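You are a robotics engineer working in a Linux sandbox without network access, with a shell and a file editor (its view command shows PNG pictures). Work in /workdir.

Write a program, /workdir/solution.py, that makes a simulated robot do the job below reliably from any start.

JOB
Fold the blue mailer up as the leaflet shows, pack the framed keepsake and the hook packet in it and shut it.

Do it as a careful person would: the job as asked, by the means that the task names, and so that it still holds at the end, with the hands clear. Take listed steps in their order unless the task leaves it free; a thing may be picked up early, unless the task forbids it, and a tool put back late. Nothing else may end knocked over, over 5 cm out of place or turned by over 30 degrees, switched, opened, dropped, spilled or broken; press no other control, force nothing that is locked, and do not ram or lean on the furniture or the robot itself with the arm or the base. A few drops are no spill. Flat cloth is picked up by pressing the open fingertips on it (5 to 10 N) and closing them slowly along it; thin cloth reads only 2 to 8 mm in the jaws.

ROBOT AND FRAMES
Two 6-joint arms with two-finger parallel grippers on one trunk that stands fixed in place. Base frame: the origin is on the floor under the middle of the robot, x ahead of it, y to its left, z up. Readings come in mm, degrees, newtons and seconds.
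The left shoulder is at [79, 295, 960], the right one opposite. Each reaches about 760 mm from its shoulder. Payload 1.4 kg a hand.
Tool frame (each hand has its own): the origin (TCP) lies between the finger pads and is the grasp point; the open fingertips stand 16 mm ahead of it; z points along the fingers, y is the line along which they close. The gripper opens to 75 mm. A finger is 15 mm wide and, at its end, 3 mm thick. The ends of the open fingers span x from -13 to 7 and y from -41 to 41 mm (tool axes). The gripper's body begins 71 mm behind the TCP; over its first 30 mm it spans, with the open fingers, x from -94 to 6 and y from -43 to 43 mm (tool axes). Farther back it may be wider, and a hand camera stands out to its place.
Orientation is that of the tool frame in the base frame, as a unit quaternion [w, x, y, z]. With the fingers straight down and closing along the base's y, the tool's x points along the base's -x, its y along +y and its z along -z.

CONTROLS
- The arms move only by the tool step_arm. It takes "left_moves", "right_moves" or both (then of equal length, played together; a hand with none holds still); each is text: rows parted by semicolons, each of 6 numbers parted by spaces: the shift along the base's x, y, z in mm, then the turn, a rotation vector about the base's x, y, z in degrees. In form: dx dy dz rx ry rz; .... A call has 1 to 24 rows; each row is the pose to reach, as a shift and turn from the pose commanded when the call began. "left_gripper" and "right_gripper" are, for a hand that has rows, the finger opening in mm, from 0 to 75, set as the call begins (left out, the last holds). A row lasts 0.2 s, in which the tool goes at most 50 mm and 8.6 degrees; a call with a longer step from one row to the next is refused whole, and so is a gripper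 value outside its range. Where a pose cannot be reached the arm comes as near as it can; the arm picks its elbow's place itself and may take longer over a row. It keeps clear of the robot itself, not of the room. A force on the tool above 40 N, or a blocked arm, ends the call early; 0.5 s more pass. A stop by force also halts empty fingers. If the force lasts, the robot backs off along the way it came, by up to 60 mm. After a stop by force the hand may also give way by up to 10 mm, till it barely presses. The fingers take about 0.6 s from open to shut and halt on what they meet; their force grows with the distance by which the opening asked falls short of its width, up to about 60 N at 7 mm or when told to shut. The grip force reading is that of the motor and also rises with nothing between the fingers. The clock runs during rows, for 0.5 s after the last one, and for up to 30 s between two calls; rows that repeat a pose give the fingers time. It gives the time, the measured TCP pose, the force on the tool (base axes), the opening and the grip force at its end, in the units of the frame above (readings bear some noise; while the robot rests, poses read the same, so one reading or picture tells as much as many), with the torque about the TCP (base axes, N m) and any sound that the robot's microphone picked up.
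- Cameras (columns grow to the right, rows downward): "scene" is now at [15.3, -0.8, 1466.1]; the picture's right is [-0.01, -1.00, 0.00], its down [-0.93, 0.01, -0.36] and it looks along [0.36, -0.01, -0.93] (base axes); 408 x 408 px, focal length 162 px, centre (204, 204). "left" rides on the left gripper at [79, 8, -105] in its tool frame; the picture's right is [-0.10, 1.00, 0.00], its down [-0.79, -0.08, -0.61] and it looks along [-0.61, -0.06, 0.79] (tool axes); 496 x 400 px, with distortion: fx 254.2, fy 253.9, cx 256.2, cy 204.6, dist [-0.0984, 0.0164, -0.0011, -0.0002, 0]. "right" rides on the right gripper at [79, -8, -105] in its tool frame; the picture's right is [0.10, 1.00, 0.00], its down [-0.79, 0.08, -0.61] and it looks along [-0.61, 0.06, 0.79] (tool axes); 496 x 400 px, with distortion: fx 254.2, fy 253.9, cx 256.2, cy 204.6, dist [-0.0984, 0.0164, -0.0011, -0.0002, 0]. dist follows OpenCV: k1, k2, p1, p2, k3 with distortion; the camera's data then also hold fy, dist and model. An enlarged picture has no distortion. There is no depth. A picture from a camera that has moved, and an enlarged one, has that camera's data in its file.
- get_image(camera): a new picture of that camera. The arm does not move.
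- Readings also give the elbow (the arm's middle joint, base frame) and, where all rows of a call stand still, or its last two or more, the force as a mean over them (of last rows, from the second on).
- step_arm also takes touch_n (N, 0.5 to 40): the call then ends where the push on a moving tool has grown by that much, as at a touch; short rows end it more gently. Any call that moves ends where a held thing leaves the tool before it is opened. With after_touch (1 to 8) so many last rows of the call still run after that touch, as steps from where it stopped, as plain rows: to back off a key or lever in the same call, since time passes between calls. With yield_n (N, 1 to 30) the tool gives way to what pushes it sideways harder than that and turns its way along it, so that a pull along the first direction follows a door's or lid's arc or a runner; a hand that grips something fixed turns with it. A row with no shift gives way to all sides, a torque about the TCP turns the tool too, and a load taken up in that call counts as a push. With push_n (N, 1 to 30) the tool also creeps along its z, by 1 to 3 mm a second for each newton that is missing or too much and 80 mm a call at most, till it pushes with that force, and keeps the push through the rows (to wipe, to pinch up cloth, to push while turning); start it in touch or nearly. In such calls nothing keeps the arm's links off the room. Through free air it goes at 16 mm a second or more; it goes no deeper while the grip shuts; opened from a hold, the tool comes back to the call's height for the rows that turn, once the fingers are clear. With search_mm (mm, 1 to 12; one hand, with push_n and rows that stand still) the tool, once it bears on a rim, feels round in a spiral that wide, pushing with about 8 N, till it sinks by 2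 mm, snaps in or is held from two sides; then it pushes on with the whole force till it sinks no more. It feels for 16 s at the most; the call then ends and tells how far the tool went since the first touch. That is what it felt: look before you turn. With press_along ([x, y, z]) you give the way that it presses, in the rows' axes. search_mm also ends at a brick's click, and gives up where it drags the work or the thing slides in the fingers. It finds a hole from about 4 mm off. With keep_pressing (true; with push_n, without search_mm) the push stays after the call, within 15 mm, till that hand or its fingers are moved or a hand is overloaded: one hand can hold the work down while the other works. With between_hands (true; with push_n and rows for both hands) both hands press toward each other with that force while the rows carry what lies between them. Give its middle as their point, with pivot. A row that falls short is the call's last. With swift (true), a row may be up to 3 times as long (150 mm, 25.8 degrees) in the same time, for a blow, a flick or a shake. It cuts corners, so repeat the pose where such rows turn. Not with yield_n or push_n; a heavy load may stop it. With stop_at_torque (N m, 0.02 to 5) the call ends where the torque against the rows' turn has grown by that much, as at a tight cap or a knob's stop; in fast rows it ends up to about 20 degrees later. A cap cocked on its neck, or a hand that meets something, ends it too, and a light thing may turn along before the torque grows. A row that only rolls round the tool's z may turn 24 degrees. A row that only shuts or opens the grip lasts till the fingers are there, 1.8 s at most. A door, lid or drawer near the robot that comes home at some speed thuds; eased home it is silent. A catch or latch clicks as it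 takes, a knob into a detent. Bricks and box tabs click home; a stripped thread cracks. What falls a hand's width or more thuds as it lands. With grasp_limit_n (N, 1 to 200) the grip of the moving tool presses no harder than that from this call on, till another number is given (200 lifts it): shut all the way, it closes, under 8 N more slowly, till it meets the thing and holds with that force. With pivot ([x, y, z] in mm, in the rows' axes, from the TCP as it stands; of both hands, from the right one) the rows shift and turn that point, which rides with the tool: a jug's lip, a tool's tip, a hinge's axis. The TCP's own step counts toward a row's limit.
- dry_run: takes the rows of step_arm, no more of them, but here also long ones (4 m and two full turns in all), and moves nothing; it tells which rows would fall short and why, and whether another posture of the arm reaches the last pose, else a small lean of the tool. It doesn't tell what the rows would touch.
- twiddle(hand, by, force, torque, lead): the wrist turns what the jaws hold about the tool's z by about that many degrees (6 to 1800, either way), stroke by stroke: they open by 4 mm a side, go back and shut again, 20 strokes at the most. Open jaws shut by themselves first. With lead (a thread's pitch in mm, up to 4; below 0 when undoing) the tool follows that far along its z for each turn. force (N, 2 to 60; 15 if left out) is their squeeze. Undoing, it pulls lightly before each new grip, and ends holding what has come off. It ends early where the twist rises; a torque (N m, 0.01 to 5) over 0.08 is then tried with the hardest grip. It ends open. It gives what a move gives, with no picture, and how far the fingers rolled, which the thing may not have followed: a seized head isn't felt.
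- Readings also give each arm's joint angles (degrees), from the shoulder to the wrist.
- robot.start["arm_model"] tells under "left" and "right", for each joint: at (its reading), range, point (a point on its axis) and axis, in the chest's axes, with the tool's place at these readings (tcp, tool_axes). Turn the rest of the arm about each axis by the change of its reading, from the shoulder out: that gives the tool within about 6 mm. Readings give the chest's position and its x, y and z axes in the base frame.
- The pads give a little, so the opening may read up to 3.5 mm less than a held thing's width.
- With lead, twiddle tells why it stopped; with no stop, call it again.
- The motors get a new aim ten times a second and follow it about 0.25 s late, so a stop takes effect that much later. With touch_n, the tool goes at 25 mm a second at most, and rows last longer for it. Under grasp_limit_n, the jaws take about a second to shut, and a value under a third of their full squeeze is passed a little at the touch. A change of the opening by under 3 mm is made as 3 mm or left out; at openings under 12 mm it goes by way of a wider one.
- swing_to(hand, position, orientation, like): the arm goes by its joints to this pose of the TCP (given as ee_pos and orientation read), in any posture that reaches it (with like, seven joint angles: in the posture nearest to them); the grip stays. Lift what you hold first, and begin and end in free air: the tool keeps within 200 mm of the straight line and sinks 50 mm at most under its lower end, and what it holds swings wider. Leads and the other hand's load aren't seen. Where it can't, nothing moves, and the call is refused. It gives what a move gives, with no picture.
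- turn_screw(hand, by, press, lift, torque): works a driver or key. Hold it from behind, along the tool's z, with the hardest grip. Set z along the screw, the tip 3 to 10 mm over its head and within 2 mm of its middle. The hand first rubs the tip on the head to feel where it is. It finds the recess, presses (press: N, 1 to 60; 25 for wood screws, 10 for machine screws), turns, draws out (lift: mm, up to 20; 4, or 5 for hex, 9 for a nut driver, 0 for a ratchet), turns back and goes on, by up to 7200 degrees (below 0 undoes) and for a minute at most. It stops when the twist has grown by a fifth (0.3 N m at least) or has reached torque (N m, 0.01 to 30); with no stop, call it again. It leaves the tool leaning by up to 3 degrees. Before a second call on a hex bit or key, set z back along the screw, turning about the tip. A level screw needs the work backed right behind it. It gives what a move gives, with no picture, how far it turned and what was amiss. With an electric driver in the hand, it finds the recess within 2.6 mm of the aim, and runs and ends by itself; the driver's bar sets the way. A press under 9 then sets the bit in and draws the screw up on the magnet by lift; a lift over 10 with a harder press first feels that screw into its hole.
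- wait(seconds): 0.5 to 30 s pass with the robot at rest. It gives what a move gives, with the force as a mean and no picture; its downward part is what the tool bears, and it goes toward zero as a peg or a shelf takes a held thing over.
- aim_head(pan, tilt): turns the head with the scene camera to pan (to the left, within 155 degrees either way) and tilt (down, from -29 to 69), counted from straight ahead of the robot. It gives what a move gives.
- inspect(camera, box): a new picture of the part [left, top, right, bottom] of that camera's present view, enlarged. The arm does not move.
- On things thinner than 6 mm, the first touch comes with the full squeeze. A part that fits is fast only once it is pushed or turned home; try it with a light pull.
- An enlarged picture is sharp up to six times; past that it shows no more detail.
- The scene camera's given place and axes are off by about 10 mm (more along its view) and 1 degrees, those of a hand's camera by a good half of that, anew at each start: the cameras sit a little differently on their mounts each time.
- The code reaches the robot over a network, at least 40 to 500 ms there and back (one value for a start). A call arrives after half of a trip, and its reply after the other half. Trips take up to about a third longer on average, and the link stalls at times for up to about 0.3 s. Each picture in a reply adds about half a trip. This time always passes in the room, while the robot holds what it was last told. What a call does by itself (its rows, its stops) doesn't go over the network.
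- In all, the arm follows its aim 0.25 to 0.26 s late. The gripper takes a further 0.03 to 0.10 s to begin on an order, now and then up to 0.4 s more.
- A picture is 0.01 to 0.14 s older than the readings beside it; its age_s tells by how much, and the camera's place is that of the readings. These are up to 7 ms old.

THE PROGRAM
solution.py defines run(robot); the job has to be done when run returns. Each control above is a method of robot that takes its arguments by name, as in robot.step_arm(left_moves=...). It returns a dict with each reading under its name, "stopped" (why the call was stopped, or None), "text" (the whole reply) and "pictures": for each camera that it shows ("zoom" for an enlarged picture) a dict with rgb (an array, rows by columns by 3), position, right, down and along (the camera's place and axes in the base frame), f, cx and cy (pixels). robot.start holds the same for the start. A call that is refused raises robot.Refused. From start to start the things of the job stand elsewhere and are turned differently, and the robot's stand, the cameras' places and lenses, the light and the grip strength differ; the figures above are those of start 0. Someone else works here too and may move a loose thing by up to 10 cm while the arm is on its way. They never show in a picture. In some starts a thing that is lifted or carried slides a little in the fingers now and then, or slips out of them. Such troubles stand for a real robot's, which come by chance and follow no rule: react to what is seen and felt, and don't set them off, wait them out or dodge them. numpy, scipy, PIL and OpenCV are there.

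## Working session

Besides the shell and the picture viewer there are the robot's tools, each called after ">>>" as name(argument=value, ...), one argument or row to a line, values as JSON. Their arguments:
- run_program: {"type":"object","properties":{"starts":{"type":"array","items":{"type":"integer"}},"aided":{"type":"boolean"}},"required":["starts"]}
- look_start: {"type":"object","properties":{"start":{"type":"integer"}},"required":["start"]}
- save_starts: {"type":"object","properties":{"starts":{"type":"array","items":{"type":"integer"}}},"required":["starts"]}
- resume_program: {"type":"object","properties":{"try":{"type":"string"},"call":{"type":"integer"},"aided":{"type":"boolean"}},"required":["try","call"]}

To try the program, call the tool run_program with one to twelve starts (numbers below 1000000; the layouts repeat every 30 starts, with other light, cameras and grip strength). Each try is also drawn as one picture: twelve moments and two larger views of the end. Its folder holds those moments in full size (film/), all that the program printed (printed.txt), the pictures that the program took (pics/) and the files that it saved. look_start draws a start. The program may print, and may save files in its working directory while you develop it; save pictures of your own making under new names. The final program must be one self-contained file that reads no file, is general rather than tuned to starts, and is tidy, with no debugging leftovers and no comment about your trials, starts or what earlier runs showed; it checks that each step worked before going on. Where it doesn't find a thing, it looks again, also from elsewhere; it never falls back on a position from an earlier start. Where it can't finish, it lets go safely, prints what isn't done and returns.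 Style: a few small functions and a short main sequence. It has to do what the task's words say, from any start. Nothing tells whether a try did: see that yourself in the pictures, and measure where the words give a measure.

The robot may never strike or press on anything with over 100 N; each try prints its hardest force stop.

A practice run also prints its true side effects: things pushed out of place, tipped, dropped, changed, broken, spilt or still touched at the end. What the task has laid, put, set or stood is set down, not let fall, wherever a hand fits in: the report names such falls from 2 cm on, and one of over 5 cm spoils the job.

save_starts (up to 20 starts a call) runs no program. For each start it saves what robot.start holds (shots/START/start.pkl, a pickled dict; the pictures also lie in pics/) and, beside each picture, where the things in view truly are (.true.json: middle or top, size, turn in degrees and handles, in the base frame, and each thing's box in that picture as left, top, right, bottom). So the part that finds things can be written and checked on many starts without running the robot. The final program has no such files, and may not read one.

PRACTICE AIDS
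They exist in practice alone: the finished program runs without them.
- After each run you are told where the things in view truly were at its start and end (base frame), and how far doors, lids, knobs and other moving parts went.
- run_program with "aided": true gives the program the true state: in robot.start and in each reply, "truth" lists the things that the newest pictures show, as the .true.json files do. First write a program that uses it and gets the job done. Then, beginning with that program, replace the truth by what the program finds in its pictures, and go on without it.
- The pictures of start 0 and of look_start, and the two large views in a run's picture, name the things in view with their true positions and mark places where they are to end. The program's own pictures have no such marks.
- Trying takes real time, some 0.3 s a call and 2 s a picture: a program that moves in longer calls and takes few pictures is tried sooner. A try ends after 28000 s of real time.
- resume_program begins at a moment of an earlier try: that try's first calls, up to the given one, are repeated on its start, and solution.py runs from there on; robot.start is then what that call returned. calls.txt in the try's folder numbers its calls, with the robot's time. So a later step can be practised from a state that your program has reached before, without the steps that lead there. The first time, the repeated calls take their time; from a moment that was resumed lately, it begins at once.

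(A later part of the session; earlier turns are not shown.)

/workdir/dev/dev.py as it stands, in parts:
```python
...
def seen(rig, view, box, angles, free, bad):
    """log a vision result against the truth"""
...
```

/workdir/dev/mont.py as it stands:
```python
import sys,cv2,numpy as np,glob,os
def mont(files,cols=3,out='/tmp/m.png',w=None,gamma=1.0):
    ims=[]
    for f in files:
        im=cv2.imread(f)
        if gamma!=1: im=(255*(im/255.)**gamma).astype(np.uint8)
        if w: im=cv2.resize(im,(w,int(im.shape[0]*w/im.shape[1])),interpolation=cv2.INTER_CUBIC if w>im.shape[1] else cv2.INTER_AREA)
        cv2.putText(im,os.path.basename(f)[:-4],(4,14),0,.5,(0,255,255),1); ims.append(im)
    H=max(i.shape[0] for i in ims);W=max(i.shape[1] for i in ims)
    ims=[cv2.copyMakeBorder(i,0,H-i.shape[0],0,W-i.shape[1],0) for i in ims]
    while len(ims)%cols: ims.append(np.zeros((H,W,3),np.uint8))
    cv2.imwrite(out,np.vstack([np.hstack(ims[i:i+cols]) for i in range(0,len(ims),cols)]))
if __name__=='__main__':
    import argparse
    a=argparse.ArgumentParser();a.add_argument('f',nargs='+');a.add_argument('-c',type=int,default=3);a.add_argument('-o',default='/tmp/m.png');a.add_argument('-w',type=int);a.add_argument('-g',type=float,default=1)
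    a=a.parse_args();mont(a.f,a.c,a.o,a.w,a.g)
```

>>> run_program(
  starts=[60,72,82,71,74,68],
  aided=true,
)

```text
start 60: the program ran to its end; ended at 2190 s after 911 calls; force stops 0; side effects: none; picture: runs/042_start60/film.png
truly, at the start (base frame, mm): blue mailer middle [340.0, 251.0, 741.0], turned -85.0 degrees; framed keepsake middle [439.0, -239.0, 754.0], turned 145.0 degrees; blue mailer inside top [344.0, 252.0, 743.0], turned -85.0 degrees; hook packet middle [505.0, -158.0, 754.0], turned 136.0 degrees; blue mailer right outer wall middle [351.0, 118.0, 741.0], turned to 0.0 degrees (shut 90.0, open 0.0); blue mailer front wall middle [249.0, 244.0, 741.0], turned to 0.0 degrees (shut 90.0, open 0.0); blue mailer back wall middle [432.0, 259.0, 741.0], turned to -0.0 degrees (shut 90.0, open 0.0); blue mailer right front ear middle [260.0, 117.0, 741.0], turned to -0.0 degrees (shut 90.0, open 0.0); blue mailer right wall top middle [354.0, 84.0, 741.0], turned to 0.0 degrees (shut 90.0, open 0.0); blue mailer right back ear middle [441.0, 131.0, 741.0], turned to 0.0 degrees (shut 90.0, open 0.0); blue mailer right inner wall middle [356.0, 51.0, 741.0], turned to 0.0 degrees (shut 90.0, open 0.0); blue mailer left outer wall middle [329.0, 385.0, 741.0], turned to 0.0 degrees (shut 90.0, open 0.0); blue mailer lid middle [522.0, 266.0, 741.0], turned to -0.0 degrees (shut 90.0, open 0.0); blue mailer right lid wing middle [532.0, 152.0, 741.0], turned to 0.0 degrees (shut 90.0, open 0.0); blue mailer left front ear middle [240.0, 371.0, 741.0], turned to -0.0 degrees (shut 90.0, open 0.0); blue mailer left back ear middle [420.0, 385.0, 741.0], turned to 0.0 degrees (shut 90.0, open 0.0)
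truly, at the end (base frame, mm): blue mailer middle [303.0, 63.0, 741.0], turned -56.0 degrees; blue mailer inside top [306.0, 65.0, 743.0], turned -56.0 degrees; blue mailer left wall top middle [246.0, 145.0, 803.0], turned to 81.2 degrees (shut 90.0, open 0.0); goods board middle [467.0, -204.0, 743.0], turned 141.0 degrees; blue mailer left outer wall middle [244.0, 148.0, 772.0], turned to 89.6 degrees (shut 90.0, open 0.0); blue mailer left lid wing middle [249.0, 138.0, 786.0], turned to 88.8 degrees (shut 90.0, open 0.0); blue mailer left inner wall middle [248.0, 142.0, 774.0], turned to 98.1 degrees (shut 90.0, open 0.0); blue mailer left front ear middle [218.0, 126.0, 771.0], turned to 89.5 degrees (shut 90.0, open 0.0); blue mailer back wall middle [353.0, 97.0, 772.0], turned to 90.6 degrees (shut 90.0, open 0.0)
truly, parts that move: blue mailer right outer wall turns from 90 (shut) to 0 (open) degrees: 0 at the start, 0 to 90.4 on the way, 89.6 at the end; blue mailer front wall turns from 90 (shut) to 0 (open) degrees: 0 at the start, 0 to 140.6 on the way, 89.6 at the end; blue mailer back wall turns from 90 (shut) to 0 (open) degrees: -0 at the start, -0.3 to 143.3 on the way, 90.6 at the end; blue mailer right front ear turns from 90 (shut) to 0 (open) degrees: -0 at the start, -9.2 to 144.3 on the way, 89.5 at the end; blue mailer right wall top turns from 90 (shut) to 0 (open) degrees: 0 at the start, 0 to 97.2 on the way, 83.5 at the end; blue mailer right back ear turns from 90 (shut) to 0 (open) degrees: 0 at the start, -18.2 to 148.4 on the way, 89.6 at the end; blue mailer right inner wall turns from 90 (shut) to 0 (open) degrees: 0 at the start, 0 to 111 on the way, 95.8 at the end; blue mailer left outer wall turns from 90 (shut) to 0 (open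) degrees: 0 at the start, -0.8 to 90.4 on the way, 89.6 at the end

start 72: the program ran to its end; ended at 606 s after 272 calls; force stops 1, the hardest at 53 N; side effects: none; picture: runs/042_start72/film.png
truly, at the start (base frame, mm): blue mailer middle [490.0, 264.0, 741.0], turned -101.0 degrees; framed keepsake middle [572.0, -207.0, 754.0], turned -129.0 degrees; blue mailer inside top [494.0, 263.0, 743.0], turned -101.0 degrees; hook packet middle [496.0, -135.0, 754.0], turned -138.0 degrees; blue mailer right front ear middle [377.0, 155.0, 741.0], turned to -0.0 degrees (shut 90.0, open 0.0); blue mailer front wall middle [400.0, 280.0, 741.0], turned to 0.0 degrees (shut 90.0, open 0.0); blue mailer right outer wall middle [465.0, 132.0, 741.0], turned to 0.0 degrees (shut 90.0, open 0.0); blue mailer right wall top middle [459.0, 99.0, 741.0], turned to 0.0 degrees (shut 90.0, open 0.0); blue mailer right inner wall middle [453.0, 66.0, 741.0], turned to 0.0 degrees (shut 90.0, open 0.0); blue mailer left front ear middle [424.0, 405.0, 741.0], turned to -0.0 degrees (shut 90.0, open 0.0); blue mailer right back ear middle [556.0, 122.0, 741.0], turned to 0.0 degrees (shut 90.0, open 0.0); blue mailer back wall middle [580.0, 247.0, 741.0], turned to -0.0 degrees (shut 90.0, open 0.0); blue mailer left outer wall middle [514.0, 395.0, 741.0], turned to 0.0 degrees (shut 90.0, open 0.0); blue mailer left wall top middle [521.0, 429.0, 741.0], turned to 0.0 degrees (shut 90.0, open 0.0); blue mailer left inner wall middle [527.0, 461.0, 741.0], turned to 0.0 degrees (shut 90.0, open 0.0); blue mailer right lid wing middle [649.0, 117.0, 741.0], turned to 0.0 degrees (shut 90.0, open 0.0)
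truly, at the end (base frame, mm): blue mailer middle [362.0, 148.0, 783.0], turned -48.0 degrees; framed keepsake middle [572.0, -207.0, 754.0], turned -129.0 degrees; blue mailer inside top [365.0, 151.0, 781.0], turned -48.0 degrees; hook packet middle [496.0, -135.0, 754.0], turned -138.0 degrees; blue mailer left inner wall middle [226.0, 297.0, 781.0], turned to 0.8 degrees (shut 90.0, open 0.0); blue mailer left wall top middle [249.0, 272.0, 781.0], turned to 0.7 degrees (shut 90.0, open 0.0); blue mailer left front ear middle [254.0, 222.0, 849.0], turned to -1.0 degrees (shut 90.0, open 0.0); blue mailer left lid wing middle [410.0, 346.0, 742.0], turned to 0.5 degrees (shut 90.0, open 0.0); blue mailer left back ear middle [332.0, 293.0, 742.0], turned to 1.0 degrees (shut 90.0, open 0.0); blue mailer left outer wall middle [272.0, 247.0, 782.0], turned to -1.2 degrees (shut 90.0, open 0.0); goods board middle [540.0, -176.0, 743.0], turned -133.0 degrees; blue mailer lid middle [486.0, 260.0, 742.0], turned to -0.1 degrees (shut 90.0, open 0.0); blue mailer front wall middle [340.0, 128.0, 850.0], turned to 79.4 degrees (shut 90.0, open 0.0); blue mailer tuck flap middle [550.0, 319.0, 742.0], turned to 0.0 degrees (shut 90.0, open 0.0); blue mailer back wall middle [419.0, 200.0, 742.0], turned to 41.9 degrees (shut 90.0, open 0.0)
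truly, parts that move: blue mailer right front ear turns from 90 (shut) to 0 (open) degrees: -0 at the start, -2.3 to -0 on the way, -1.3 at the end; blue mailer front wall turns from 90 (shut) to 0 (open) degrees: 0 at the start, 0 to 136.2 on the way, 79.4 at the end; blue mailer right outer wall turns from 90 (shut) to 0 (open) degrees: 0 at the start, -0.4 to 1 on the way, 1 at the end; blue mailer right wall top turns from 90 (shut) to 0 (open) degrees: 0 at the start, 0 to 0.3 on the way, 0 at the end; blue mailer right inner wall turns from 90 (shut) to 0 (open) degrees: 0 at the start, -0.2 to 0 on the way, -0.2 at the end; blue mailer left front ear turns from 90 (shut) to 0 (open) degrees: -0 at the start, -2.3 to -0 on the way, -1 at the end; blue mailer right back ear turns from 90 (shut) to 0 (open) degrees: 0 at the start, -8 to 28.4 on the way, 0.6 at the end; blue mailer back wall turns from 90 (shut) to 0 (open) degrees: -0 at the start, -0.7 to 87.4 on the way, 41.9 at the end

start 82: the program ran to its end; ended at 1143 s after 516 calls; force stops 0; side effects: none; picture: runs/042_start82/film.png
truly, at the start (base frame, mm): blue mailer middle [414.0, 246.0, 741.0], turned -110.0 degrees; framed keepsake middle [422.0, -157.0, 754.0], turned 128.0 degrees; blue mailer inside top [418.0, 245.0, 743.0], turned -110.0 degrees; hook packet middle [510.0, -99.0, 754.0], turned 119.0 degrees; blue mailer front wall middle [328.0, 277.0, 741.0], turned to 0.0 degrees (shut 90.0, open 0.0); blue mailer right front ear middle [286.0, 157.0, 741.0], turned to -0.0 degrees (shut 90.0, open 0.0); blue mailer right outer wall middle [369.0, 120.0, 741.0], turned to 0.0 degrees (shut 90.0, open 0.0); blue mailer right wall top middle [357.0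, 88.0, 741.0], turned to 0.0 degrees (shut 90.0, open 0.0); blue mailer left front ear middle [372.0, 396.0, 741.0], turned to -0.0 degrees (shut 90.0, open 0.0); blue mailer right inner wall middle [346.0, 57.0, 741.0], turned to 0.0 degrees (shut 90.0, open 0.0); blue mailer back wall middle [501.0, 215.0, 741.0], turned to -0.0 degrees (shut 90.0, open 0.0); blue mailer left outer wall middle [460.0, 372.0, 741.0], turned to 0.0 degrees (shut 90.0, open 0.0); blue mailer right back ear middle [456.0, 95.0, 741.0], turned to 0.0 degrees (shut 90.0, open 0.0); blue mailer left wall top middle [471.0, 404.0, 741.0], turned to 0.0 degrees (shut 90.0, open 0.0); blue mailer left back ear middle [543.0, 335.0, 741.0], turned to 0.0 degrees (shut 90.0, open 0.0); blue mailer left inner wall middle [483.0, 435.0, 741.0], turned to 0.0 degrees (shut 90.0, open 0.0)
truly, at the end (base frame, mm): blue mailer middle [396.0, 106.0, 741.0], turned -92.0 degrees; framed keepsake middle [386.0, 137.0, 751.0], turned 89.0 degrees; blue mailer inside top [400.0, 106.0, 743.0], turned -92.0 degrees; hook packet middle [510.0, -99.0, 754.0], turned 119.0 degrees; blue mailer left wall top middle [399.0, 207.0, 803.0], turned to 80.8 degrees (shut 90.0, open 0.0); blue mailer left front ear middle [365.0, 208.0, 771.0], turned to 89.5 degrees (shut 90.0, open 0.0); blue mailer left lid wing middle [461.0, 219.0, 864.0], turned to 1.2 degrees (shut 90.0, open 0.0); blue mailer left outer wall middle [400.0, 210.0, 772.0], turned to 89.6 degrees (shut 90.0, open 0.0); blue mailer left inner wall middle [399.0, 203.0, 774.0], turned to 98.5 degrees (shut 90.0, open 0.0); blue mailer front wall middle [334.0, 109.0, 772.0], turned to 89.3 degrees (shut 90.0, open 0.0); blue mailer tuck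 flap middle [456.0, 104.0, 949.0], turned to -0.0 degrees (shut 90.0, open 0.0); blue mailer lid middle [457.0, 104.0, 862.0], turned to 0.5 degrees (shut 90.0, open 0.0)
truly, parts that move: blue mailer front wall turns from 90 (shut) to 0 (open) degrees: 0 at the start, 0 to 137.9 on the way, 89.3 at the end; blue mailer right front ear turns from 90 (shut) to 0 (open) degrees: -0 at the start, -4.8 to 142.9 on the way, 89.5 at the end; blue mailer right outer wall turns from 90 (shut) to 0 (open) degrees: 0 at the start, 0 to 90.9 on the way, 89.6 at the end; blue mailer right wall top turns from 90 (shut) to 0 (open) degrees: 0 at the start, 0 to 91.7 on the way, 80.3 at the end; blue mailer left front ear turns from 90 (shut) to 0 (open) degrees: -0 at the start, -4.8 to 152 on the way, 89.5 at the end; blue mailer right inner wall turns from 90 (shut) to 0 (open) degrees: 0 at the start, 0 to 110.9 on the way, 98.9 at the end; blue mailer back wall turns from 90 (shut) to 0 (open) degrees: -0 at the start, -0.2 to 142.8 on the way, 89.9 at the end; blue mailer left outer wall turns from 90 (shut) to 0 (open) degrees: 0 at the start, -0.8 to 90.4 on the way, 89.6 at the end

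start 71: the program ran to its end; ended at 1866 s after 702 calls; force stops 3, the hardest at 44 N; side effects: none; picture: runs/042_start71/film.png
truly, at the start (base frame, mm): blue mailer middle [321.0, 7.0, 741.0], turned -100.0 degrees; framed keepsake middle [424.0, -310.0, 754.0], turned -73.0 degrees; blue mailer inside top [324.0, 6.0, 743.0], turned -100.0 degrees; hook packet middle [322.0, -334.0, 754.0], turned -82.0 degrees; blue mailer front wall middle [230.0, 23.0, 741.0], turned to 0.0 degrees (shut 90.0, open 0.0); blue mailer right front ear middle [209.0, -103.0, 741.0], turned to -0.0 degrees (shut 90.0, open 0.0); blue mailer right outer wall middle [298.0, -125.0, 741.0], turned to 0.0 degrees (shut 90.0, open 0.0); blue mailer right wall top middle [292.0, -158.0, 741.0], turned to 0.0 degrees (shut 90.0, open 0.0); blue mailer back wall middle [411.0, -9.0, 741.0], turned to -0.0 degrees (shut 90.0, open 0.0); blue mailer right back ear middle [388.0, -134.0, 741.0], turned to 0.0 degrees (shut 90.0, open 0.0); blue mailer left front ear middle [253.0, 148.0, 741.0], turned to -0.0 degrees (shut 90.0, open 0.0); blue mailer right inner wall middle [286.0, -191.0, 741.0], turned to 0.0 degrees (shut 90.0, open 0.0); blue mailer left outer wall middle [344.0, 139.0, 741.0], turned to 0.0 degrees (shut 90.0, open 0.0); goods board middle [381.0, -320.0, 743.0], turned -77.0 degrees; blue mailer left wall top middle [349.0, 173.0, 741.0], turned to 0.0 degrees (shut 90.0, open 0.0); blue mailer left back ear middle [432.0, 117.0, 741.0], turned to 0.0 degrees (shut 90.0, open 0.0)
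truly, at the end (base frame, mm): blue mailer middle [314.0, 69.0, 741.0], turned -47.0 degrees; blue mailer inside top [317.0, 72.0, 743.0], turned -47.0 degrees; hook packet middle [336.0, 35.0, 751.0], turned 45.0 degrees; goods board middle [381.0, -320.0, 743.0], turned -77.0 degrees; blue mailer left back ear middle [270.0, 165.0, 770.0], turned to 89.6 degrees (shut 90.0, open 0.0); blue mailer left wall top middle [246.0, 142.0, 803.0], turned to 80.9 degrees (shut 90.0, open 0.0); blue mailer left outer wall middle [243.0, 145.0, 772.0], turned to 89.6 degrees (shut 90.0, open 0.0); blue mailer left lid wing middle [249.0, 135.0, 786.0], turned to 88.8 degrees (shut 90.0, open 0.0); blue mailer left inner wall middle [248.0, 140.0, 774.0], turned to 98.3 degrees (shut 90.0, open 0.0); blue mailer left front ear middle [221.0, 119.0, 771.0], turned to 89.5 degrees (shut 90.0, open 0.0); blue mailer back wall middle [358.0, 110.0, 772.0], turned to 91.2 degrees (shut 90.0, open 0.0)
truly, parts that move: blue mailer front wall turns from 90 (shut) to 0 (open) degrees: 0 at the start, 0 to 139.7 on the way, 89.6 at the end; blue mailer right front ear turns from 90 (shut) to 0 (open) degrees: -0 at the start, -7.2 to 145.3 on the way, 89.5 at the end; blue mailer right outer wall turns from 90 (shut) to 0 (open) degrees: 0 at the start, 0 to 90.6 on the way, 89.6 at the end; blue mailer right wall top turns from 90 (shut) to 0 (open) degrees: 0 at the start, 0 to 97.7 on the way, 92.9 at the end; blue mailer back wall turns from 90 (shut) to 0 (open) degrees: -0 at the start, -0.1 to 143.5 on the way, 91.2 at the end; blue mailer right back ear turns from 90 (shut) to 0 (open) degrees: 0 at the start, -16 to 150.2 on the way, 89.6 at the end; blue mailer left front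 ear turns from 90 (shut) to 0 (open) degrees: -0 at the start, -7.2 to 150.7 on the way, 89.5 at the end; blue mailer right inner wall turns from 90 (shut) to 0 (open) degrees: 0 at the start, 0 to 111 on the way, 86.5 at the end

start 74: the program ran to its end; ended at 1582 s after 659 calls; force stops 1, the hardest at 40 N; side effects: none; picture: runs/042_start74/film.png
truly, at the start (base frame, mm): blue mailer middle [459.0, 122.0, 741.0], turned -127.0 degrees; framed keepsake middle [475.0, -233.0, 754.0], turned 18.0 degrees; blue mailer inside top [462.0, 120.0, 743.0], turned -127.0 degrees; hook packet middle [500.0, -335.0, 754.0], turned 9.0 degrees; blue mailer left front ear middle [463.0, 278.0, 741.0], turned to -0.0 degrees (shut 90.0, open 0.0); blue mailer front wall middle [385.0, 177.0, 741.0], turned to 0.0 degrees (shut 90.0, open 0.0); goods board middle [485.0, -276.0, 743.0], turned 14.0 degrees; blue mailer left outer wall middle [540.0, 229.0, 741.0], turned to 0.0 degrees (shut 90.0, open 0.0); blue mailer left wall top middle [560.0, 256.0, 741.0], turned to 0.0 degrees (shut 90.0, open 0.0); blue mailer left inner wall middle [580.0, 282.0, 741.0], turned to 0.0 degrees (shut 90.0, open 0.0); blue mailer right front ear middle [309.0, 75.0, 741.0], turned to -0.0 degrees (shut 90.0, open 0.0)
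truly, at the end (base frame, mm): blue mailer middle [348.0, 51.0, 741.0], turned -89.0 degrees; framed keepsake middle [333.0, 81.0, 751.0], turned -88.0 degrees; blue mailer inside top [352.0, 51.0, 743.0], turned -89.0 degrees; hook packet middle [338.0, 11.0, 751.0], turned 1.0 degrees; goods board middle [485.0, -276.0, 743.0], turned 14.0 degrees; blue mailer left lid wing middle [409.0, 167.0, 864.0], turned to 0.6 degrees (shut 90.0, open 0.0); blue mailer left wall top middle [346.0, 151.0, 803.0], turned to 80.3 degrees (shut 90.0, open 0.0); blue mailer left front ear middle [312.0, 151.0, 771.0], turned to 89.5 degrees (shut 90.0, open 0.0); blue mailer left outer wall middle [346.0, 155.0, 772.0], turned to 89.6 degrees (shut 90.0, open 0.0); blue mailer left inner wall middle [346.0, 148.0, 774.0], turned to 98.9 degrees (shut 90.0, open 0.0); blue mailer left back ear middle [380.0, 152.0, 771.0], turned to 89.5 degrees (shut 90.0, open 0.0)
truly, parts that move: blue mailer left front ear turns from 90 (shut) to 0 (open) degrees: -0 at the start, -7 to 149.1 on the way, 89.5 at the end; blue mailer front wall turns from 90 (shut) to 0 (open) degrees: 0 at the start, 0 to 139.6 on the way, 89.5 at the end; blue mailer left outer wall turns from 90 (shut) to 0 (open) degrees: 0 at the start, -0.6 to 90.4 on the way, 89.6 at the end; blue mailer left wall top turns from 90 (shut) to 0 (open) degrees: 0 at the start, 0 to 99.7 on the way, 80.3 at the end; blue mailer left inner wall turns from 90 (shut) to 0 (open) degrees: 0 at the start, 0 to 108.2 on the way, 98.9 at the end; blue mailer right front ear turns from 90 (shut) to 0 (open) degrees: -0 at the start, -7 to 144.7 on the way, 89.5 at the end; blue mailer left back ear turns from 90 (shut) to 0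 (open) degrees: 0 at the start, -14.9 to 143.5 on the way, 89.5 at the end; blue mailer back wall turns from 90 (shut) to 0 (open) degrees: -0 at the start, -0.6 to 143.1 on the way, 89.6 at the end

start 68: the program ran to its end; ended at 1859 s after 740 calls; force stops 0; side effects: none; picture: runs/042_start68/film.png
truly, at the start (base frame, mm): blue mailer middle [484.0, 198.0, 741.0], turned -81.0 degrees; framed keepsake middle [496.0, -135.0, 754.0], turned 94.0 degrees; blue mailer inside top [488.0, 199.0, 743.0], turned -81.0 degrees; hook packet middle [601.0, -134.0, 754.0], turned 85.0 degrees; blue mailer left front ear middle [374.0, 309.0, 741.0], turned to -0.0 degrees (shut 90.0, open 0.0); blue mailer left inner wall middle [451.0, 396.0, 741.0], turned to 0.0 degrees (shut 90.0, open 0.0); blue mailer left wall top middle [457.0, 364.0, 741.0], turned to 0.0 degrees (shut 90.0, open 0.0); blue mailer left outer wall middle [462.0, 330.0, 741.0], turned to 0.0 degrees (shut 90.0, open 0.0); blue mailer front wall middle [393.0, 183.0, 741.0], turned to 0.0 degrees (shut 90.0, open 0.0); blue mailer left back ear middle [553.0, 338.0, 741.0], turned to 0.0 degrees (shut 90.0, open 0.0)
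truly, at the end (base frame, mm): blue mailer middle [306.0, 45.0, 96.0], turned -112.0 degrees; framed keepsake middle [325.0, 89.0, 29.0], turned 68.0 degrees; blue mailer inside top [302.0, 46.0, 96.0], turned -112.0 degrees; hook packet middle [297.0, 15.0, 38.0], turned 115.0 degrees
truly, parts that move: blue mailer left front ear turns from 90 (shut) to 0 (open) degrees: -0 at the start, -5.4 to 152.3 on the way, 89.5 at the end; blue mailer left inner wall turns from 90 (shut) to 0 (open) degrees: 0 at the start, 0 to 108.1 on the way, 97.8 at the end; blue mailer left wall top turns from 90 (shut) to 0 (open) degrees: 0 at the start, 0 to 99.3 on the way, 81.5 at the end; blue mailer left outer wall turns from 90 (shut) to 0 (open) degrees: 0 at the start, -0.8 to 90.4 on the way, 89.6 at the end; blue mailer front wall turns from 90 (shut) to 0 (open) degrees: 0 at the start, 0 to 138.4 on the way, 89.4 at the end; blue mailer left back ear turns from 90 (shut) to 0 (open) degrees: 0 at the start, -1.1 to 144.3 on the way, 89.6 at the end; blue mailer left lid wing turns from 90 (shut) to 0 (open) degrees: 0 at the start, -3.6 to 145.3 on the way, 89 at the end; blue mailer back wall turns from 90 (shut) to 0 (open) degrees: -0 at the start, -0.3 to 142 on the way, 90.7 at the end
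```

```bash
cd /workdir/runs; grep -v "confirm bad 0.0" 042_start60/out.txt | cut -c1-200 | awk '/locking the right/{f=1} f||/calib|position|Trying/' | head -120
```

```text
calibration share 0.87 [ 2.2 -1.2  1.1 -3.3  0.7 -0.9] [-2.4  0.8  1.   2.1 -1.3  4.3]
calibrated 63 [345.7 242.5   2.7]
position [345.7 242.5   2.7] -> [372. 140.   0.] edge 200
position [376.  166.4  -0.4] -> [372. 140.   0.] edge 200
position [368.8 164.1  -4.1] -> [380. 152.   0.] edge 200
position [380.6 150.1   0.1] -> [396. 104.   0.] edge 200
== locking the right wall 282
#291 nudged | d(4 1 0) B=86 | r [ 71.2 -86.8  38.9] e[ 1.2 -0.9 -2.6] F[10  1 -4] o0 p[-1  0  0]
#296 nudged | d(4 1 0) F=91 | r [-62.1 -86.1  40.1] e[-2.1 -0.1 -1.9] F[-5 -5  3] o0 p[1 0 0]
   NOTE 324 heard: click, click
#327 clicks 2 | d(4 0 0) F=88 B=88 rfe=90 ro=90 rr=80? ri=99
#332 look bad 0.000 at [398 109   1] moved [ 0.6 -0.3 -0.1] err [-3.6 -0.6  0.4] | L=0(+0) rr=60(-20?) ri=80(-19?)
== locking the left wall 332
   STOP 353 stopped in row 3 (left hand): the held thing left the tool; the commanded pose is now the measured one
   NOTE 362 heard: click, click
#365 clicks 4 | d(4 1 0) F=89 B=89 lfe=90 lo=90 lr=81? li=98
#370 look bad 0.000 at [399 108   1] moved [ 0.9 -0.5  0.3] err [-2.7 -1.   0.7] | L=3(+3) lr=60(-21) li=80(-18) rr=60(-20?) ri=80(-19?)
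position [398.7 108.3   1.3] -> [396.  56.   0.] edge 200
#376 confirm bad 0.105 moved [ 0.2  1.6 -0.5] err [-2.5  0.5  0.2]
#378 pinch 2.4 | d(4 2 0)  | l [-63.6  39.1  40.7] e[-0.8 -0.1 -0.2] F[0 1 4] o2
#383 look bad 0.000 at [397  60   1] moved [1.2 3.5 1.4] err [-5.3 -0.7  0.7] | lr=60(-21) li=80(-18) rr=60(-20?) ri=80(-19?)
== packing the goods 383
#385 head keepsake [ 430.3 -249.3   52.7] z746 score 0.98 0.66 true [439.0, -239.0, 754.0] 55 tilt 0
#387 head packet [ 496.8 -169.3  137.9] z746 score 0.99 0.74 true [505.0, -158.0, 754.0] 136 tilt 0
#392 hand keepsake [ 430.9 -238.3   52.1] z746 score 1.00 0.76 true [439.0, -239.0, 754.0] 55 tilt 0
#396 hand keepsake [ 430.8 -237.1   52.6] z746 score 1.00 0.77 true [439.0, -239.0, 754.0] 55 tilt 0
#398 gripped | d(5 1 -1)  | r [  24.1 -296.3   10.9] e[-2.3  1.1 -1.1] F[-2 -1  1] o58
#408 down | d(5 1 -1)  | r [-2.9 33.   8.1] e[-2.9  1.   1.3] F[0 1 4] o58
#412 look bad 0.001 at [397  60   1] moved [ 0.2  0.1 -0. ] err [-5.1 -0.6  0.7] | L=3(+3?) lr=60(-21) li=80(-18) rr=60(-20?) ri=80(-19?)
== packing the goods 412
#414 head keepsake [402.1  91.8   3. ] z740 score 0.87 0.56 true [384.0, 100.0, 751.0] 4 tilt 0
#416 head packet [ 496.8 -169.6  137.6] z746 score 0.99 0.75 true [505.0, -158.0, 754.0] 136 tilt 0
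#424 hand packet [ 494.8 -169.3  132.9] z746 score 0.91 0.58 true [505.0, -158.0, 754.0] 136 tilt 0
#426 gripped | d(5 1 -1)  | r [  90.2 -230.5   11. ] e[-1.9  0.6 -1. ] F[-5 -2  1] o43
   STOP 429 stopped in row 10 (right hand): the held thing left the tool; the commanded pose is now the measured one
Trying again: the hook packet slipped out of the fingers
#435 look bad 0.002 at [397  60   1] moved [-0.  0.  0.] err [-5.1 -0.6  0.7] | L=3(+3?) lr=60(-21) li=80(-18) rr=60(-20?) ri=80(-19?)
== packing the goods 435
#437 head keepsake [402.7  91.8   2.2] z740 score 0.87 0.56 true [384.0, 100.0, 751.0] 4 tilt 0
#439 head packet [ 443.2 -147.5  156.9] z746 score 0.97 0.79 true [450.0, -137.0, 754.0] 158 tilt 0
#444 hand packet [ 439.8 -147.3  155. ] z746 score 0.93 0.59 true [450.0, -137.0, 754.0] 158 tilt 0
#446 gripped | d(5 1 -1)  | r [  36.7 -208.    12.3] e[-0.8 -0.2  0.3] F[-4 -2  0] o43
#454 down | d(5 1 -1)  | r [  1.1 -39.2  11.6] e[ 1.1 -0.2  4.8] F[-2 -1  5] o43
#458 look bad 0.003 at [397  60   1] moved [-0.1  0.  -0. ] err [-5.2 -0.6  0.6] | L=3(+3?) lr=60(-21) li=80(-18) rr=60(-20?) ri=80(-19?)
== packing the goods 458
#460 head keepsake [402.2  91.6   2.5] z740 score 0.87 0.56 true [384.0, 100.0, 751.0] 4 tilt 0
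#462 head packet [401.8  23.2   0.6] z740 score 1.00 0.77 true [400.0, 32.0, 751.0] 3 tilt 0
#464 look bad 0.002 at [397  60   1] moved [ 0.  0. -0.] err [-5.2 -0.6  0.6] | L=3(+3?) lr=60(-21) li=80(-18) rr=60(-20?) ri=80(-19?)
== folding the right wing in 464
#472 pinch 2.4 | d(4 1 0)  | l [ 62.4  25.7 168.4] e[ 1.1  0.7 -0.4] F[-8  3  0] o2
#479 held | d(-12 6 -2) L=-2 rbe=90 | r [ 35.9 -57.  128.8] e[3.1 0.8 3.5] F[-5 -5  2] o20 p[0 2 0] | l [ 51.2  29.6 168.7] e[-10.1   4.6  -0.1] F[-5  2  0] o2
#485 look bad 0.003 at [387  59   1] moved [-10.7  -0.4  -0.5] err [-4.9 -1.2  0.1] | L=3(+4?) T=-2(-2?) lr=60(-21) li=80(-18) rr=60(-20?) ri=80(-19?) rw=4(+4?)
== folding the right wing in 485
#494 pinch 2.4 | d(4 0 0) L=0 | l [ 61.4  25.1 168.4] e[-1.   0.1 -0.5] F[1 0 0] o2
#501 held | d(-12 11 0) tilt 1 z 3 L=-2 | r [ 36.5 -57.6 128. ] e[2.9 0.3 2.5] F[-6 -5  0] o20 p[0 2 0] | l [ 49.9  31.6 171.7] e[-12.5   6.6   2.8] F[-1  1 -2] o2
#507 look bad 0.001 at [378  58   1] moved [-8.9 -1.1 -0. ] err [-4.5 -0.5  1.1] | L=3(+4?) T=-3(-2?) lr=60(-21) li=80(-18) rr=60(-20?) ri=80(-19?) rw=5(+4?)
position [377.7  57.8   0.7] -> [396.  56.   0.] edge 200
#511 confirm bad 0.198 moved [-0.1  1.8 -0.3] err [-4.6  1.4  0.8]
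Trying again: the mailer is no longer where it was
#515 look bad 0.002 at [378  58   1] moved [-0.1 -0.   0. ] err [-4.6 -0.5  1.1] | lr=60(-21) li=80(-18) rr=60(-20?) ri=80(-19?)
position [377.6  57.8   0.8] -> [396.  56.   0.] edge 200
#519 confirm bad 0.199 moved [ 0.   1.8 -0.3] err [-4.6  1.3  0.8]
Trying again: the mailer is no longer where it was
#523 look bad 0.003 at [378  58   1] moved [ 0. -0. -0.] err [-4.6 -0.5  1.1] | lr=60(-21) li=80(-18) rr=60(-20?) ri=80(-19?)
position [377.7  57.7   0.8] -> [396.  56.   0.] edge 200
#527 confirm bad 0.194 moved [-0.   1.9 -0.3] err [-4.6  1.4  0.8]
Trying again: the mailer is no longer where it was
#531 look bad 0.003 at [378  58   1] moved [-0.  -0.1  0. ] err [-4.6 -0.6  1.1] | lr=60(-21) li=80(-18) rr=60(-20?) ri=80(-19?)
position [377.7  57.7   0.8] -> [396.  56.   0.] edge 200
#537 confirm bad 0.196 moved [-0.   1.9 -0.3] err [-4.7  1.4  0.8]
Trying again: the mailer is no longer where it was
#541 look bad 0.002 at [378  58   1] moved [-0.  0. -0.] err [-4.6 -0.5  1.1] | lr=60(-21) li=80(-18) rr=60(-20?) ri=80(-19?)
== folding the right wing in 541
#547 pinch 2.4 | d(5 1 0) L=0 | l [ 61.4  25.5 168.3] e[-0.4  0.5 -0.6] F[1 0 5] o2
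#554 held | d(-10 5 -1) L=-3 rw=7 | r [ 36.  -59.  128.3] e[ 2.9 -1.2  2.9] F[-7 -6  2] o21 p[0 2 0] | l [ 50.4  28.8 168.2] e[-11.4   3.8  -0.6] F[2 0 7] o2
#560 look bad 0.004 at [355  51   0] moved [-22.3  -6.2  -1.1] err [-4.7 -0.1  1. ] | L=4(+5?) T=-2(-2?) lr=60(-21) li=80(-18) rr=60(-20?) ri=80(-19?) rw=11(+4?)
position [355.5  51.2  -0.3] -> [396.  56.   0.] edge 200
#564 confirm bad 0.205 moved [ 0.2  2.  -0.5] err [-4.5  1.9  0.5]
Trying again: the mailer is no longer where it was
#568 look bad 0.003 at [355  51   0] moved [ 0.   0.1 -0. ] err [-4.7  0.   1. ] | lr=60(-21) li=80(-18) rr=60(-20?) ri=80(-19?)
position [355.5  51.3  -0.3] -> [396.  56.   0.] edge 200
#574 confirm bad 0.203 moved [ 0.   1.9 -0.4] err [-4.7  1.9  0.6]
Trying again: the mailer is no longer where it was
#578 look bad 0.003 at [355  51   0] moved [-0. -0.  0.] err [-4.7  0.   1. ] | lr=60(-21) li=80(-18) rr=60(-20?) ri=80(-19?)
position [355.4  51.2  -0.3] -> [396.  56.   0.] edge 200
#583 confirm bad 0.207 moved [ 0.2  1.9 -0.5] err [-4.6  1.9  0.5]
Trying again: the mailer is no longer where it was
#587 look bad 0.002 at [355  51   0] moved [-0. -0. -0.] err [-4.7 -0.   1. ] | lr=60(-21) li=80(-18) rr=60(-20?) ri=80(-19?)
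position [355.4  51.2  -0.3] -> [396.  56.   0.] edge 200
#591 confirm bad 0.210 moved [ 0.1  1.9 -0.4] err [-4.6  1.9  0.6]
Trying again: the mailer is no longer where it was
#595 look bad 0.004 at [355  51   0] moved [ 0.  0. -0.] err [-4.7  0.   1. ] | lr=60(-21) li=80(-18) rr=60(-20?) ri=80(-19?)
== folding the right wing in 595
#601 pinch 2.4 | d(4 -1 0) L=0 | l [ 60.5  25.7 168.2] e[ 0.3  0.7 -0.6] F[-3  2  0] o2
#608 held | d(5 4 1) rw=143 | r [ 23.1 -58.6 122. ] e[-9.  -0.8 -3. ] F[-8 -5  0] o21 p[0 1 0] | l [ 61.1  30.  169.1] e[0.9 5.  0.2] F[-3  3  1] o2
#614 look bad 0.004 at [365  54   3] moved [10.   2.9  2.9] err [-5.1 -0.2  0.9] | L=6(+5?) T=-5(-4?) lr=60(-21) li=80(-18) rr=60(-20?) ri=80(-19?) rw=82(+1?)
position [365.5  54.1   2.6] -> [396.  56.   0.] edge 200
#619 confirm bad 0.226 moved [ 0.   1.3 -0.4] err [-5.1  1.1  0.5]
Trying again: the mailer is no longer where it was
#623 look bad 0.004 at [366  54   3] moved [ 0.1 -0.   0. ] err [-5.  -0.2  0.9] | lr=60(-21) li=80(-18) rr=60(-20?) ri=80(-19?)
position [365.6  54.1   2.6] -> [396.  56.   0.] edge 200
#628 confirm bad 0.228 moved [-0.1  1.3 -0.4] err [-5.1  1.1  0.5]
Trying again: the mailer is no longer where it was
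#632 look bad 0.004 at [366  54   3] moved [ 0.1 -0.   0. ] err [-4.9 -0.2  0.9] | lr=60(-21) li=80(-18) rr=60(-20?) ri=80(-19?)
position [365.7  54.1   2.6] -> [396.  56.   0.] edge 200
#636 confirm bad 0.228 moved [-0.2  1.3 -0.4] err [-5.1  1.1  0.6]
Trying again: the mailer is no longer where it was
#640 look bad 0.004 at [366  54   3] moved [ 0.1 -0.   0. ] err [-4.8 -0.2  1. ] | lr=60(-21) li=80(-18) rr=60(-20?) ri=80(-19?)
position [365.7  54.    2.6] -> [396.  56.   0.] edge 200
#644 confirm bad 0.225 moved [-0.1  1.3 -0.3] err [-5.   1.1  0.6]
Trying again: the mailer is no longer where it was
#648 look bad 0.003 at [366  54   3] moved [ 0.6 -0.  -0. ] err [-4.2 -0.3  0.9] | lr=60(-21) li=80(-18) rr=60(-20?) ri=80(-19?)
== folding the left wing in 648
#656 pinch 2.4 | d(4 0 -1) rw=81 | r [ 58.  -24.5 169. ] e[1.7 0.5 0.4] F[10  7  3] o2
#663 held | d(-13 -6 2) L=-2 | l [ 35.7  59.2 127.3] e[6.1 1.4 3.1] F[-6  2  1] o20 p[ 0 -1  0] | r [ 47.8 -27.8 168.8] e[-8.5 -2.8  0.2] F[6 3 2] o2
#670 look bad 0.001 at [357  55   4] moved [-9.6  1.4  1.5] err [-5.1  0.7  0.5] | L=3(+4?) T=-2(-1?) lr=60(-21) li=80(-18) lw=3(+3) rr=60(-20?) ri=80(-19?)
position [356.7  55.    4.2] -> [396.  56.   0.] edge 200
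#675 confirm bad 0.226 moved [ 0.1  1.5 -0.5] err [-5.   2.2  0. ]
Trying again: the mailer is no longer where it was
#679 look bad 0.002 at [358  55   4] moved [ 0.8 -0.   0. ] err [-4.3  0.7  0.5] | lr=60(-21) li=80(-18) rr=60(-20?) ri=80(-19?)
```

```bash
cd /workdir/dev; cat > lg.sh <<'EOF'
#!/bin/bash
# lg.sh RUN [from-pattern] [max lines]: compact log
awk -v p="${2:-.}" '$0~p{f=1} f' ../runs/$1/out.txt | grep -v "confirm bad 0.0" | sed -E 's/ (lr|li|rr|ri)=(60|80)\([-+0-9?]*\)//g; s/; the commanded pose is now the measured one//; s/\(the readings are from after the stop\)//; s/ +/ /g; s/\[ /[/g; s/ \]/]/g; s/score //; s/ tilt 0//' | awk '!(/^position|no longer where/ && seen[substr($0,1,14)]++ > 3)' | cut -c1-${4:-190} | head -${3:-60}
EOF
chmod +x lg.sh; python3 mont.py ../runs/042_start60/v511.png ../runs/042_start60/v619.png ../runs/042_start60/v376.png ../runs/042_start60/g414.png -c 4 -w 400; ./lg.sh 042_start72 . 70
```

```text
calibration share 0.82 [0.1 0.2 -0.7 5.1 -0.4 0.1] [0.5 -1.3 -0.4 3.7 -0.8 0.1]
calibrated 63 [473.2 261. -10.]
position [473.2 261. -10.] -> [394. 164. 0.] edge 332
#76 look bad 0.000 at [396 170 -1] moved [2.1 6.2 -1.2] err [0.2 1.8 -0.1] | 
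calibration share 0.80 [-0.8 -0.3 0.6 4. -0.7 -0.9] [0.8 -2.3 1.3 1.6 -0.7 -0.1]
calibrated 139 [393.8 178.4 -1.]
position [393.8 178.4 -1.] -> [428. 188. 0.] edge 272
#151 look bad 0.000 at [419 185 -1] moved [-9.4 -2.8 -0.7] err [-1.1 1.1 -0.7] | 
== raising the front wall 151
#159 squeezed | | l [-93.3 42.6 -1.] e[-5.8 3.1 -4.9] F[-3 -1 23] o65 p[0 0 -25]
#161 prised | F=3 | l [-74.6 42.7 9.] e[4.9 3.2 -11.7] F[1 -2 22] o33 p[0 0 -25]
#166 look bad 0.000 at [431 184 -1] moved [12.2 -1.3 -0.8] err [0.1 0.4 -0.5] | F=2(-3)
== raising the front wall 166
#176 squeezed | | l [-96.2 42.1 -0.9] e[-8.6 2.6 -4.7] F[-2 -1 25] o62 p[0 0 -25]
 STOP 179 stopped in row 6 (left hand): the force on the tool passed its limit at 53 N 
#181 prised | d(9 2 6) F=15 | l [-57.3 38.1 28.9] e[2.4 -0.4 3.5] F[-2 1 2] o20
#186 look bad 0.000 at [436 189 4] moved [5.4 5.4 5.4] err [0.1 2.2 -0.1] | F=13(-1)
== raising the front wall 186
#205 pinch 2.5 | d(1 -2 0) F=90 | l [-59.5 38.2 46.4] e[2. -2.3 3.] F[-2 1 3] o2 p[2 0 1]
#214 held | d(24 -12 11) F=136 lfe=-2 rfe=-2 | l [-4.5 31.4 31.8] e[14.6 -9.1 3.8] F[-16 -2 10] o3 p[0 0 -4]
#219 look bad 0.000 at [432 193 5] moved [-3.7 4. 0.9] err [0.3 3.3 -0.3] | F=80(-1)
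position [432.5 192.7 4.8] -> [404. 188. 0.] edge 272
#225 pinch 2.6 | d(1 -3 0) z 2 F=80 | l [-66.7 38.3 42.1] e[1.6 -0.9 1.8] F[-6 1 0] o3
#230 look bad 0.000 at [408 189 0] moved [3.9 1.2 0.4] err [0.3 1.4 -0.7] | 
== raising the back wall 230
#236 pinch 2.6 | d(3 -1 0) | l [-65.2 39.5 43.1] e[3.2 -0.1 1.7] F[-4 0 1] o3
#245 pinch 2.2 | d(2 10 -8) tilt 12 z 36 lo=2 lr=4 li=4? rbe=18 | r [77.9 -120.6 69.2] e[0. 0.5 -0.3] F[-4 -2 2] o2
 STOP 255 stopped in row 12 (right hand): the arm was blocked
 NOTE 258 right hand out of reach, approached as far as the arm can: row 1 (row 1: joint 3 at its end (1 is at the shoulder); short by 5.0 mm and 2.0 degrees)
#260 held | d(-44 -49 36) tilt 25 z 21 B=84 lr=1? li=1? rbe=2 | r [71.9 -101. 88.9] e[-0.5 -0.1 5.7] F[4 0 3] o2
 NOTE 261 right hand out of reach, approached as far as the arm can: row 1 (row 1: joint 3 at its end (1 is at the shoulder); short by 12.0 mm and 5.0 degrees)
#263 opened | d(-62 -50 43) tilt 42 z 42 B=42 rbe=1 | r [74. -98.5 90.6] e[-0.9 0.5 -0.5] F[-8 -1 -4] o60
 NOTE 264 right hand out of reach, approached as far as the arm can: row 1 (row 1: joint 3 at its end (1 is at the shoulder); short by 7.0 mm and 3.0 degrees)
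 STOP 266 stopped in row 24 (right hand): the arm was blocked
#270 look bad 0.159 at [373 189 43] moved [-35.3 -0.1 42.8] err [53.9 18.6 0.1] | F=68(-11) B=99(+57) L=-5(-5) lfe=3(+4) lbe=77(+76) rfe=5(+6?) rbe=70(+69?)
The job is not done; it failed at: keeping sight of the mailer
#272 | d(-62 -50 43) tilt 42 z 42 F=79 B=42 lo=-1
real 654 s
```

View /tmp/m.png

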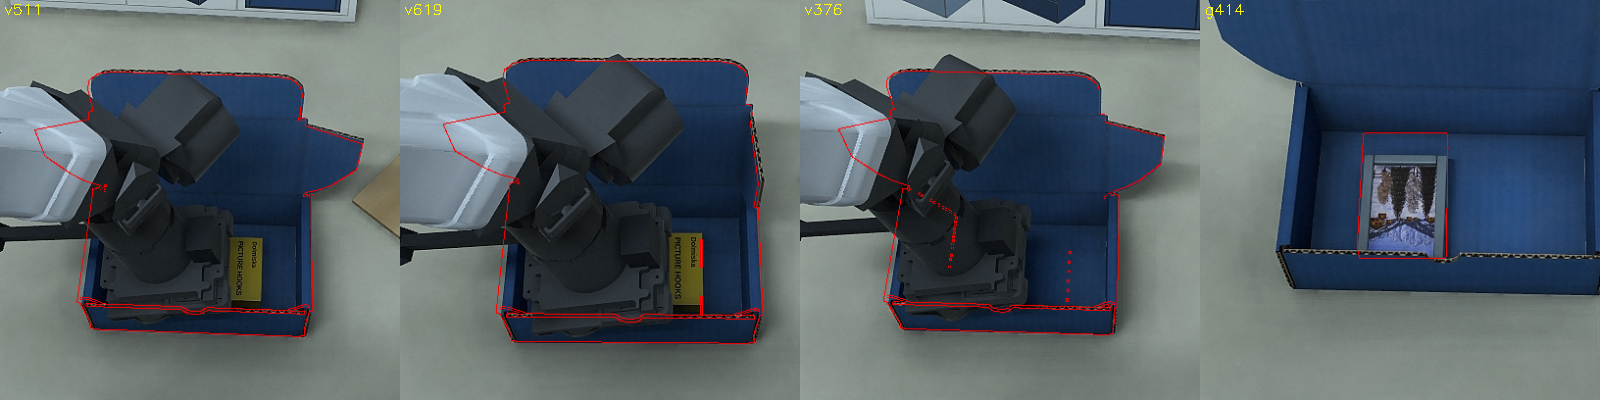

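```bash
cd /workdir/dev; ls ../runs/042_start72/room* ../runs/042_start68/room*; ls ../runs/042_start72/pics | head -50 | tr '\n' ' '; ./lg.sh 042_start82 "locking the left" 22; echo; ./lg.sh 042_start82 "locking the left" 200 | tail -5
```

```text
../runs/042_start68/room376.png
../runs/042_start68/room64.png
../runs/042_start72/room140.png
../runs/042_start72/room64.png
000_left.json 000_left.png 000_right.json 000_right.png 000_scene.json 000_scene.png 005_scene.json 005_scene.png 009_left.json 009_left.png 012_left.json 012_left.png 016_left.json 016_left.png 020_left.json 020_left.png 024_left.json 024_left.png 028_left.json 028_left.png 032_left.json 032_left.png 036_left.json 036_left.png 039_left.json 039_left.png 045_right.json 045_right.png 049_right.json 049_right.png 053_right.json 053_right.png 056_right.json 056_right.png 060_right.json 060_right.png 064_right.json 064_right.png 068_right.json 068_right.png 071_right.json 071_right.png 075_right.json 075_right.png 079_zoom.json 079_zoom.png 080_scene.json 080_scene.png 081_zoom.json 081_zoom.png == locking the left wall 328
 NOTE 350 heard: click, click
#353 clicks 4 | d(-8 -3 0) F=89 B=89 lbe=90? lo=90 lr=81? li=98
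#358 look bad 0.000 at [390 104 0] moved [1.5 -0.1 0.] err [9.8 1.9 -0.4] | L=2(+2)
== packing the goods 359
#361 head keepsake [434.1 -147.7 39.6] z746 0.98 0.64 true [422.0, -157.0, 754.0] 38
#363 head packet [513.7 -85.4 124.4] z746 1.00 0.77 true [510.0, -99.0, 754.0] 119
#370 hand keepsake [433.7 -139.6 39.8] z746 1.00 0.78 true [422.0, -157.0, 754.0] 38
#372 gripped | d(-10 -2 0) | r [45. -243.5 11.1] e[0.1 -0.1 -0.9] F[-4 -1 1] o57
#381 down | d(-10 -2 0) | r [-3.7 32.9 9.3] e[-3.7 0.9 2.5] F[-3 -4 4] o57
#386 look bad 0.001 at [390 104 0] moved [-0.1 -0. 0.] err [9.6 2.8 -0.4] | L=2(+2)
== packing the goods 386
#388 head keepsake [394.9 136.9 1.3] z740 0.89 0.57 true [382.0, 126.0, 751.0] 178
#390 head packet [513.4 -85.4 124.2] z746 1.00 0.78 true [510.0, -99.0, 754.0] 119
#395 hand packet [486.8 -41.3 119.7] z740 0.70 0.25 true [510.0, -99.0, 754.0] 119
#399 hand packet [508.1 -76.5 121.2] z740 0.70 0.54 true [510.0, -99.0, 754.0] 119
#402 hand packet [491.8 -44. -15.3] z740 0.60 -0.06 true [510.0, -99.0, 754.0] 119
Trying again: the hook packet is no longer where it was
#406 look bad 0.002 at [384 129 1] moved [-6.6 25. 0.9] err [8.3 2. -0.4] | L=4(+3)
position [383.6 129.2 0.7] -> [396. 116. 0.] edge 248
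#412 pinch 2.5 | d(-8 -2 -1) tilt 1 z 1 | l [-64.1 39.1 40.9] e[-1.2 -0.1 -0.1] F[-5 3 1] o2
#417 look bad 0.001 at [394 116 0] moved [-1.7 0.2 -0.3] err [8.8 3. -0.4] |

#512 hand packet [485.9 -49. 10.1] z740 0.68 0.02 true [510.0, -99.0, 754.0] 119
#516 look bad 0.001 at [394 116 0] moved [0. -0. -0.] err [8.5 3. -0.4] | L=4(+3)
The job is not done; it failed at: packing the goods
#516 | d(-8 -3 0) F=89 B=90? lfe=90 lbe=90 lo=90 lr=81 li=98 rfe=90? rbe=90? ro=90? rr=80? ri=99? rw=2?
real 1234 s
```

```bash
cd /workdir/dev; R=../runs; python3 mont.py $R/042_start72/pics/081_zoom.png $R/042_start72/room64.png $R/042_start72/room140.png $R/042_start82/g390.png $R/042_start82/g395.png $R/042_start82/g399.png -c 3 -w 500
```

```text
(no output)
```

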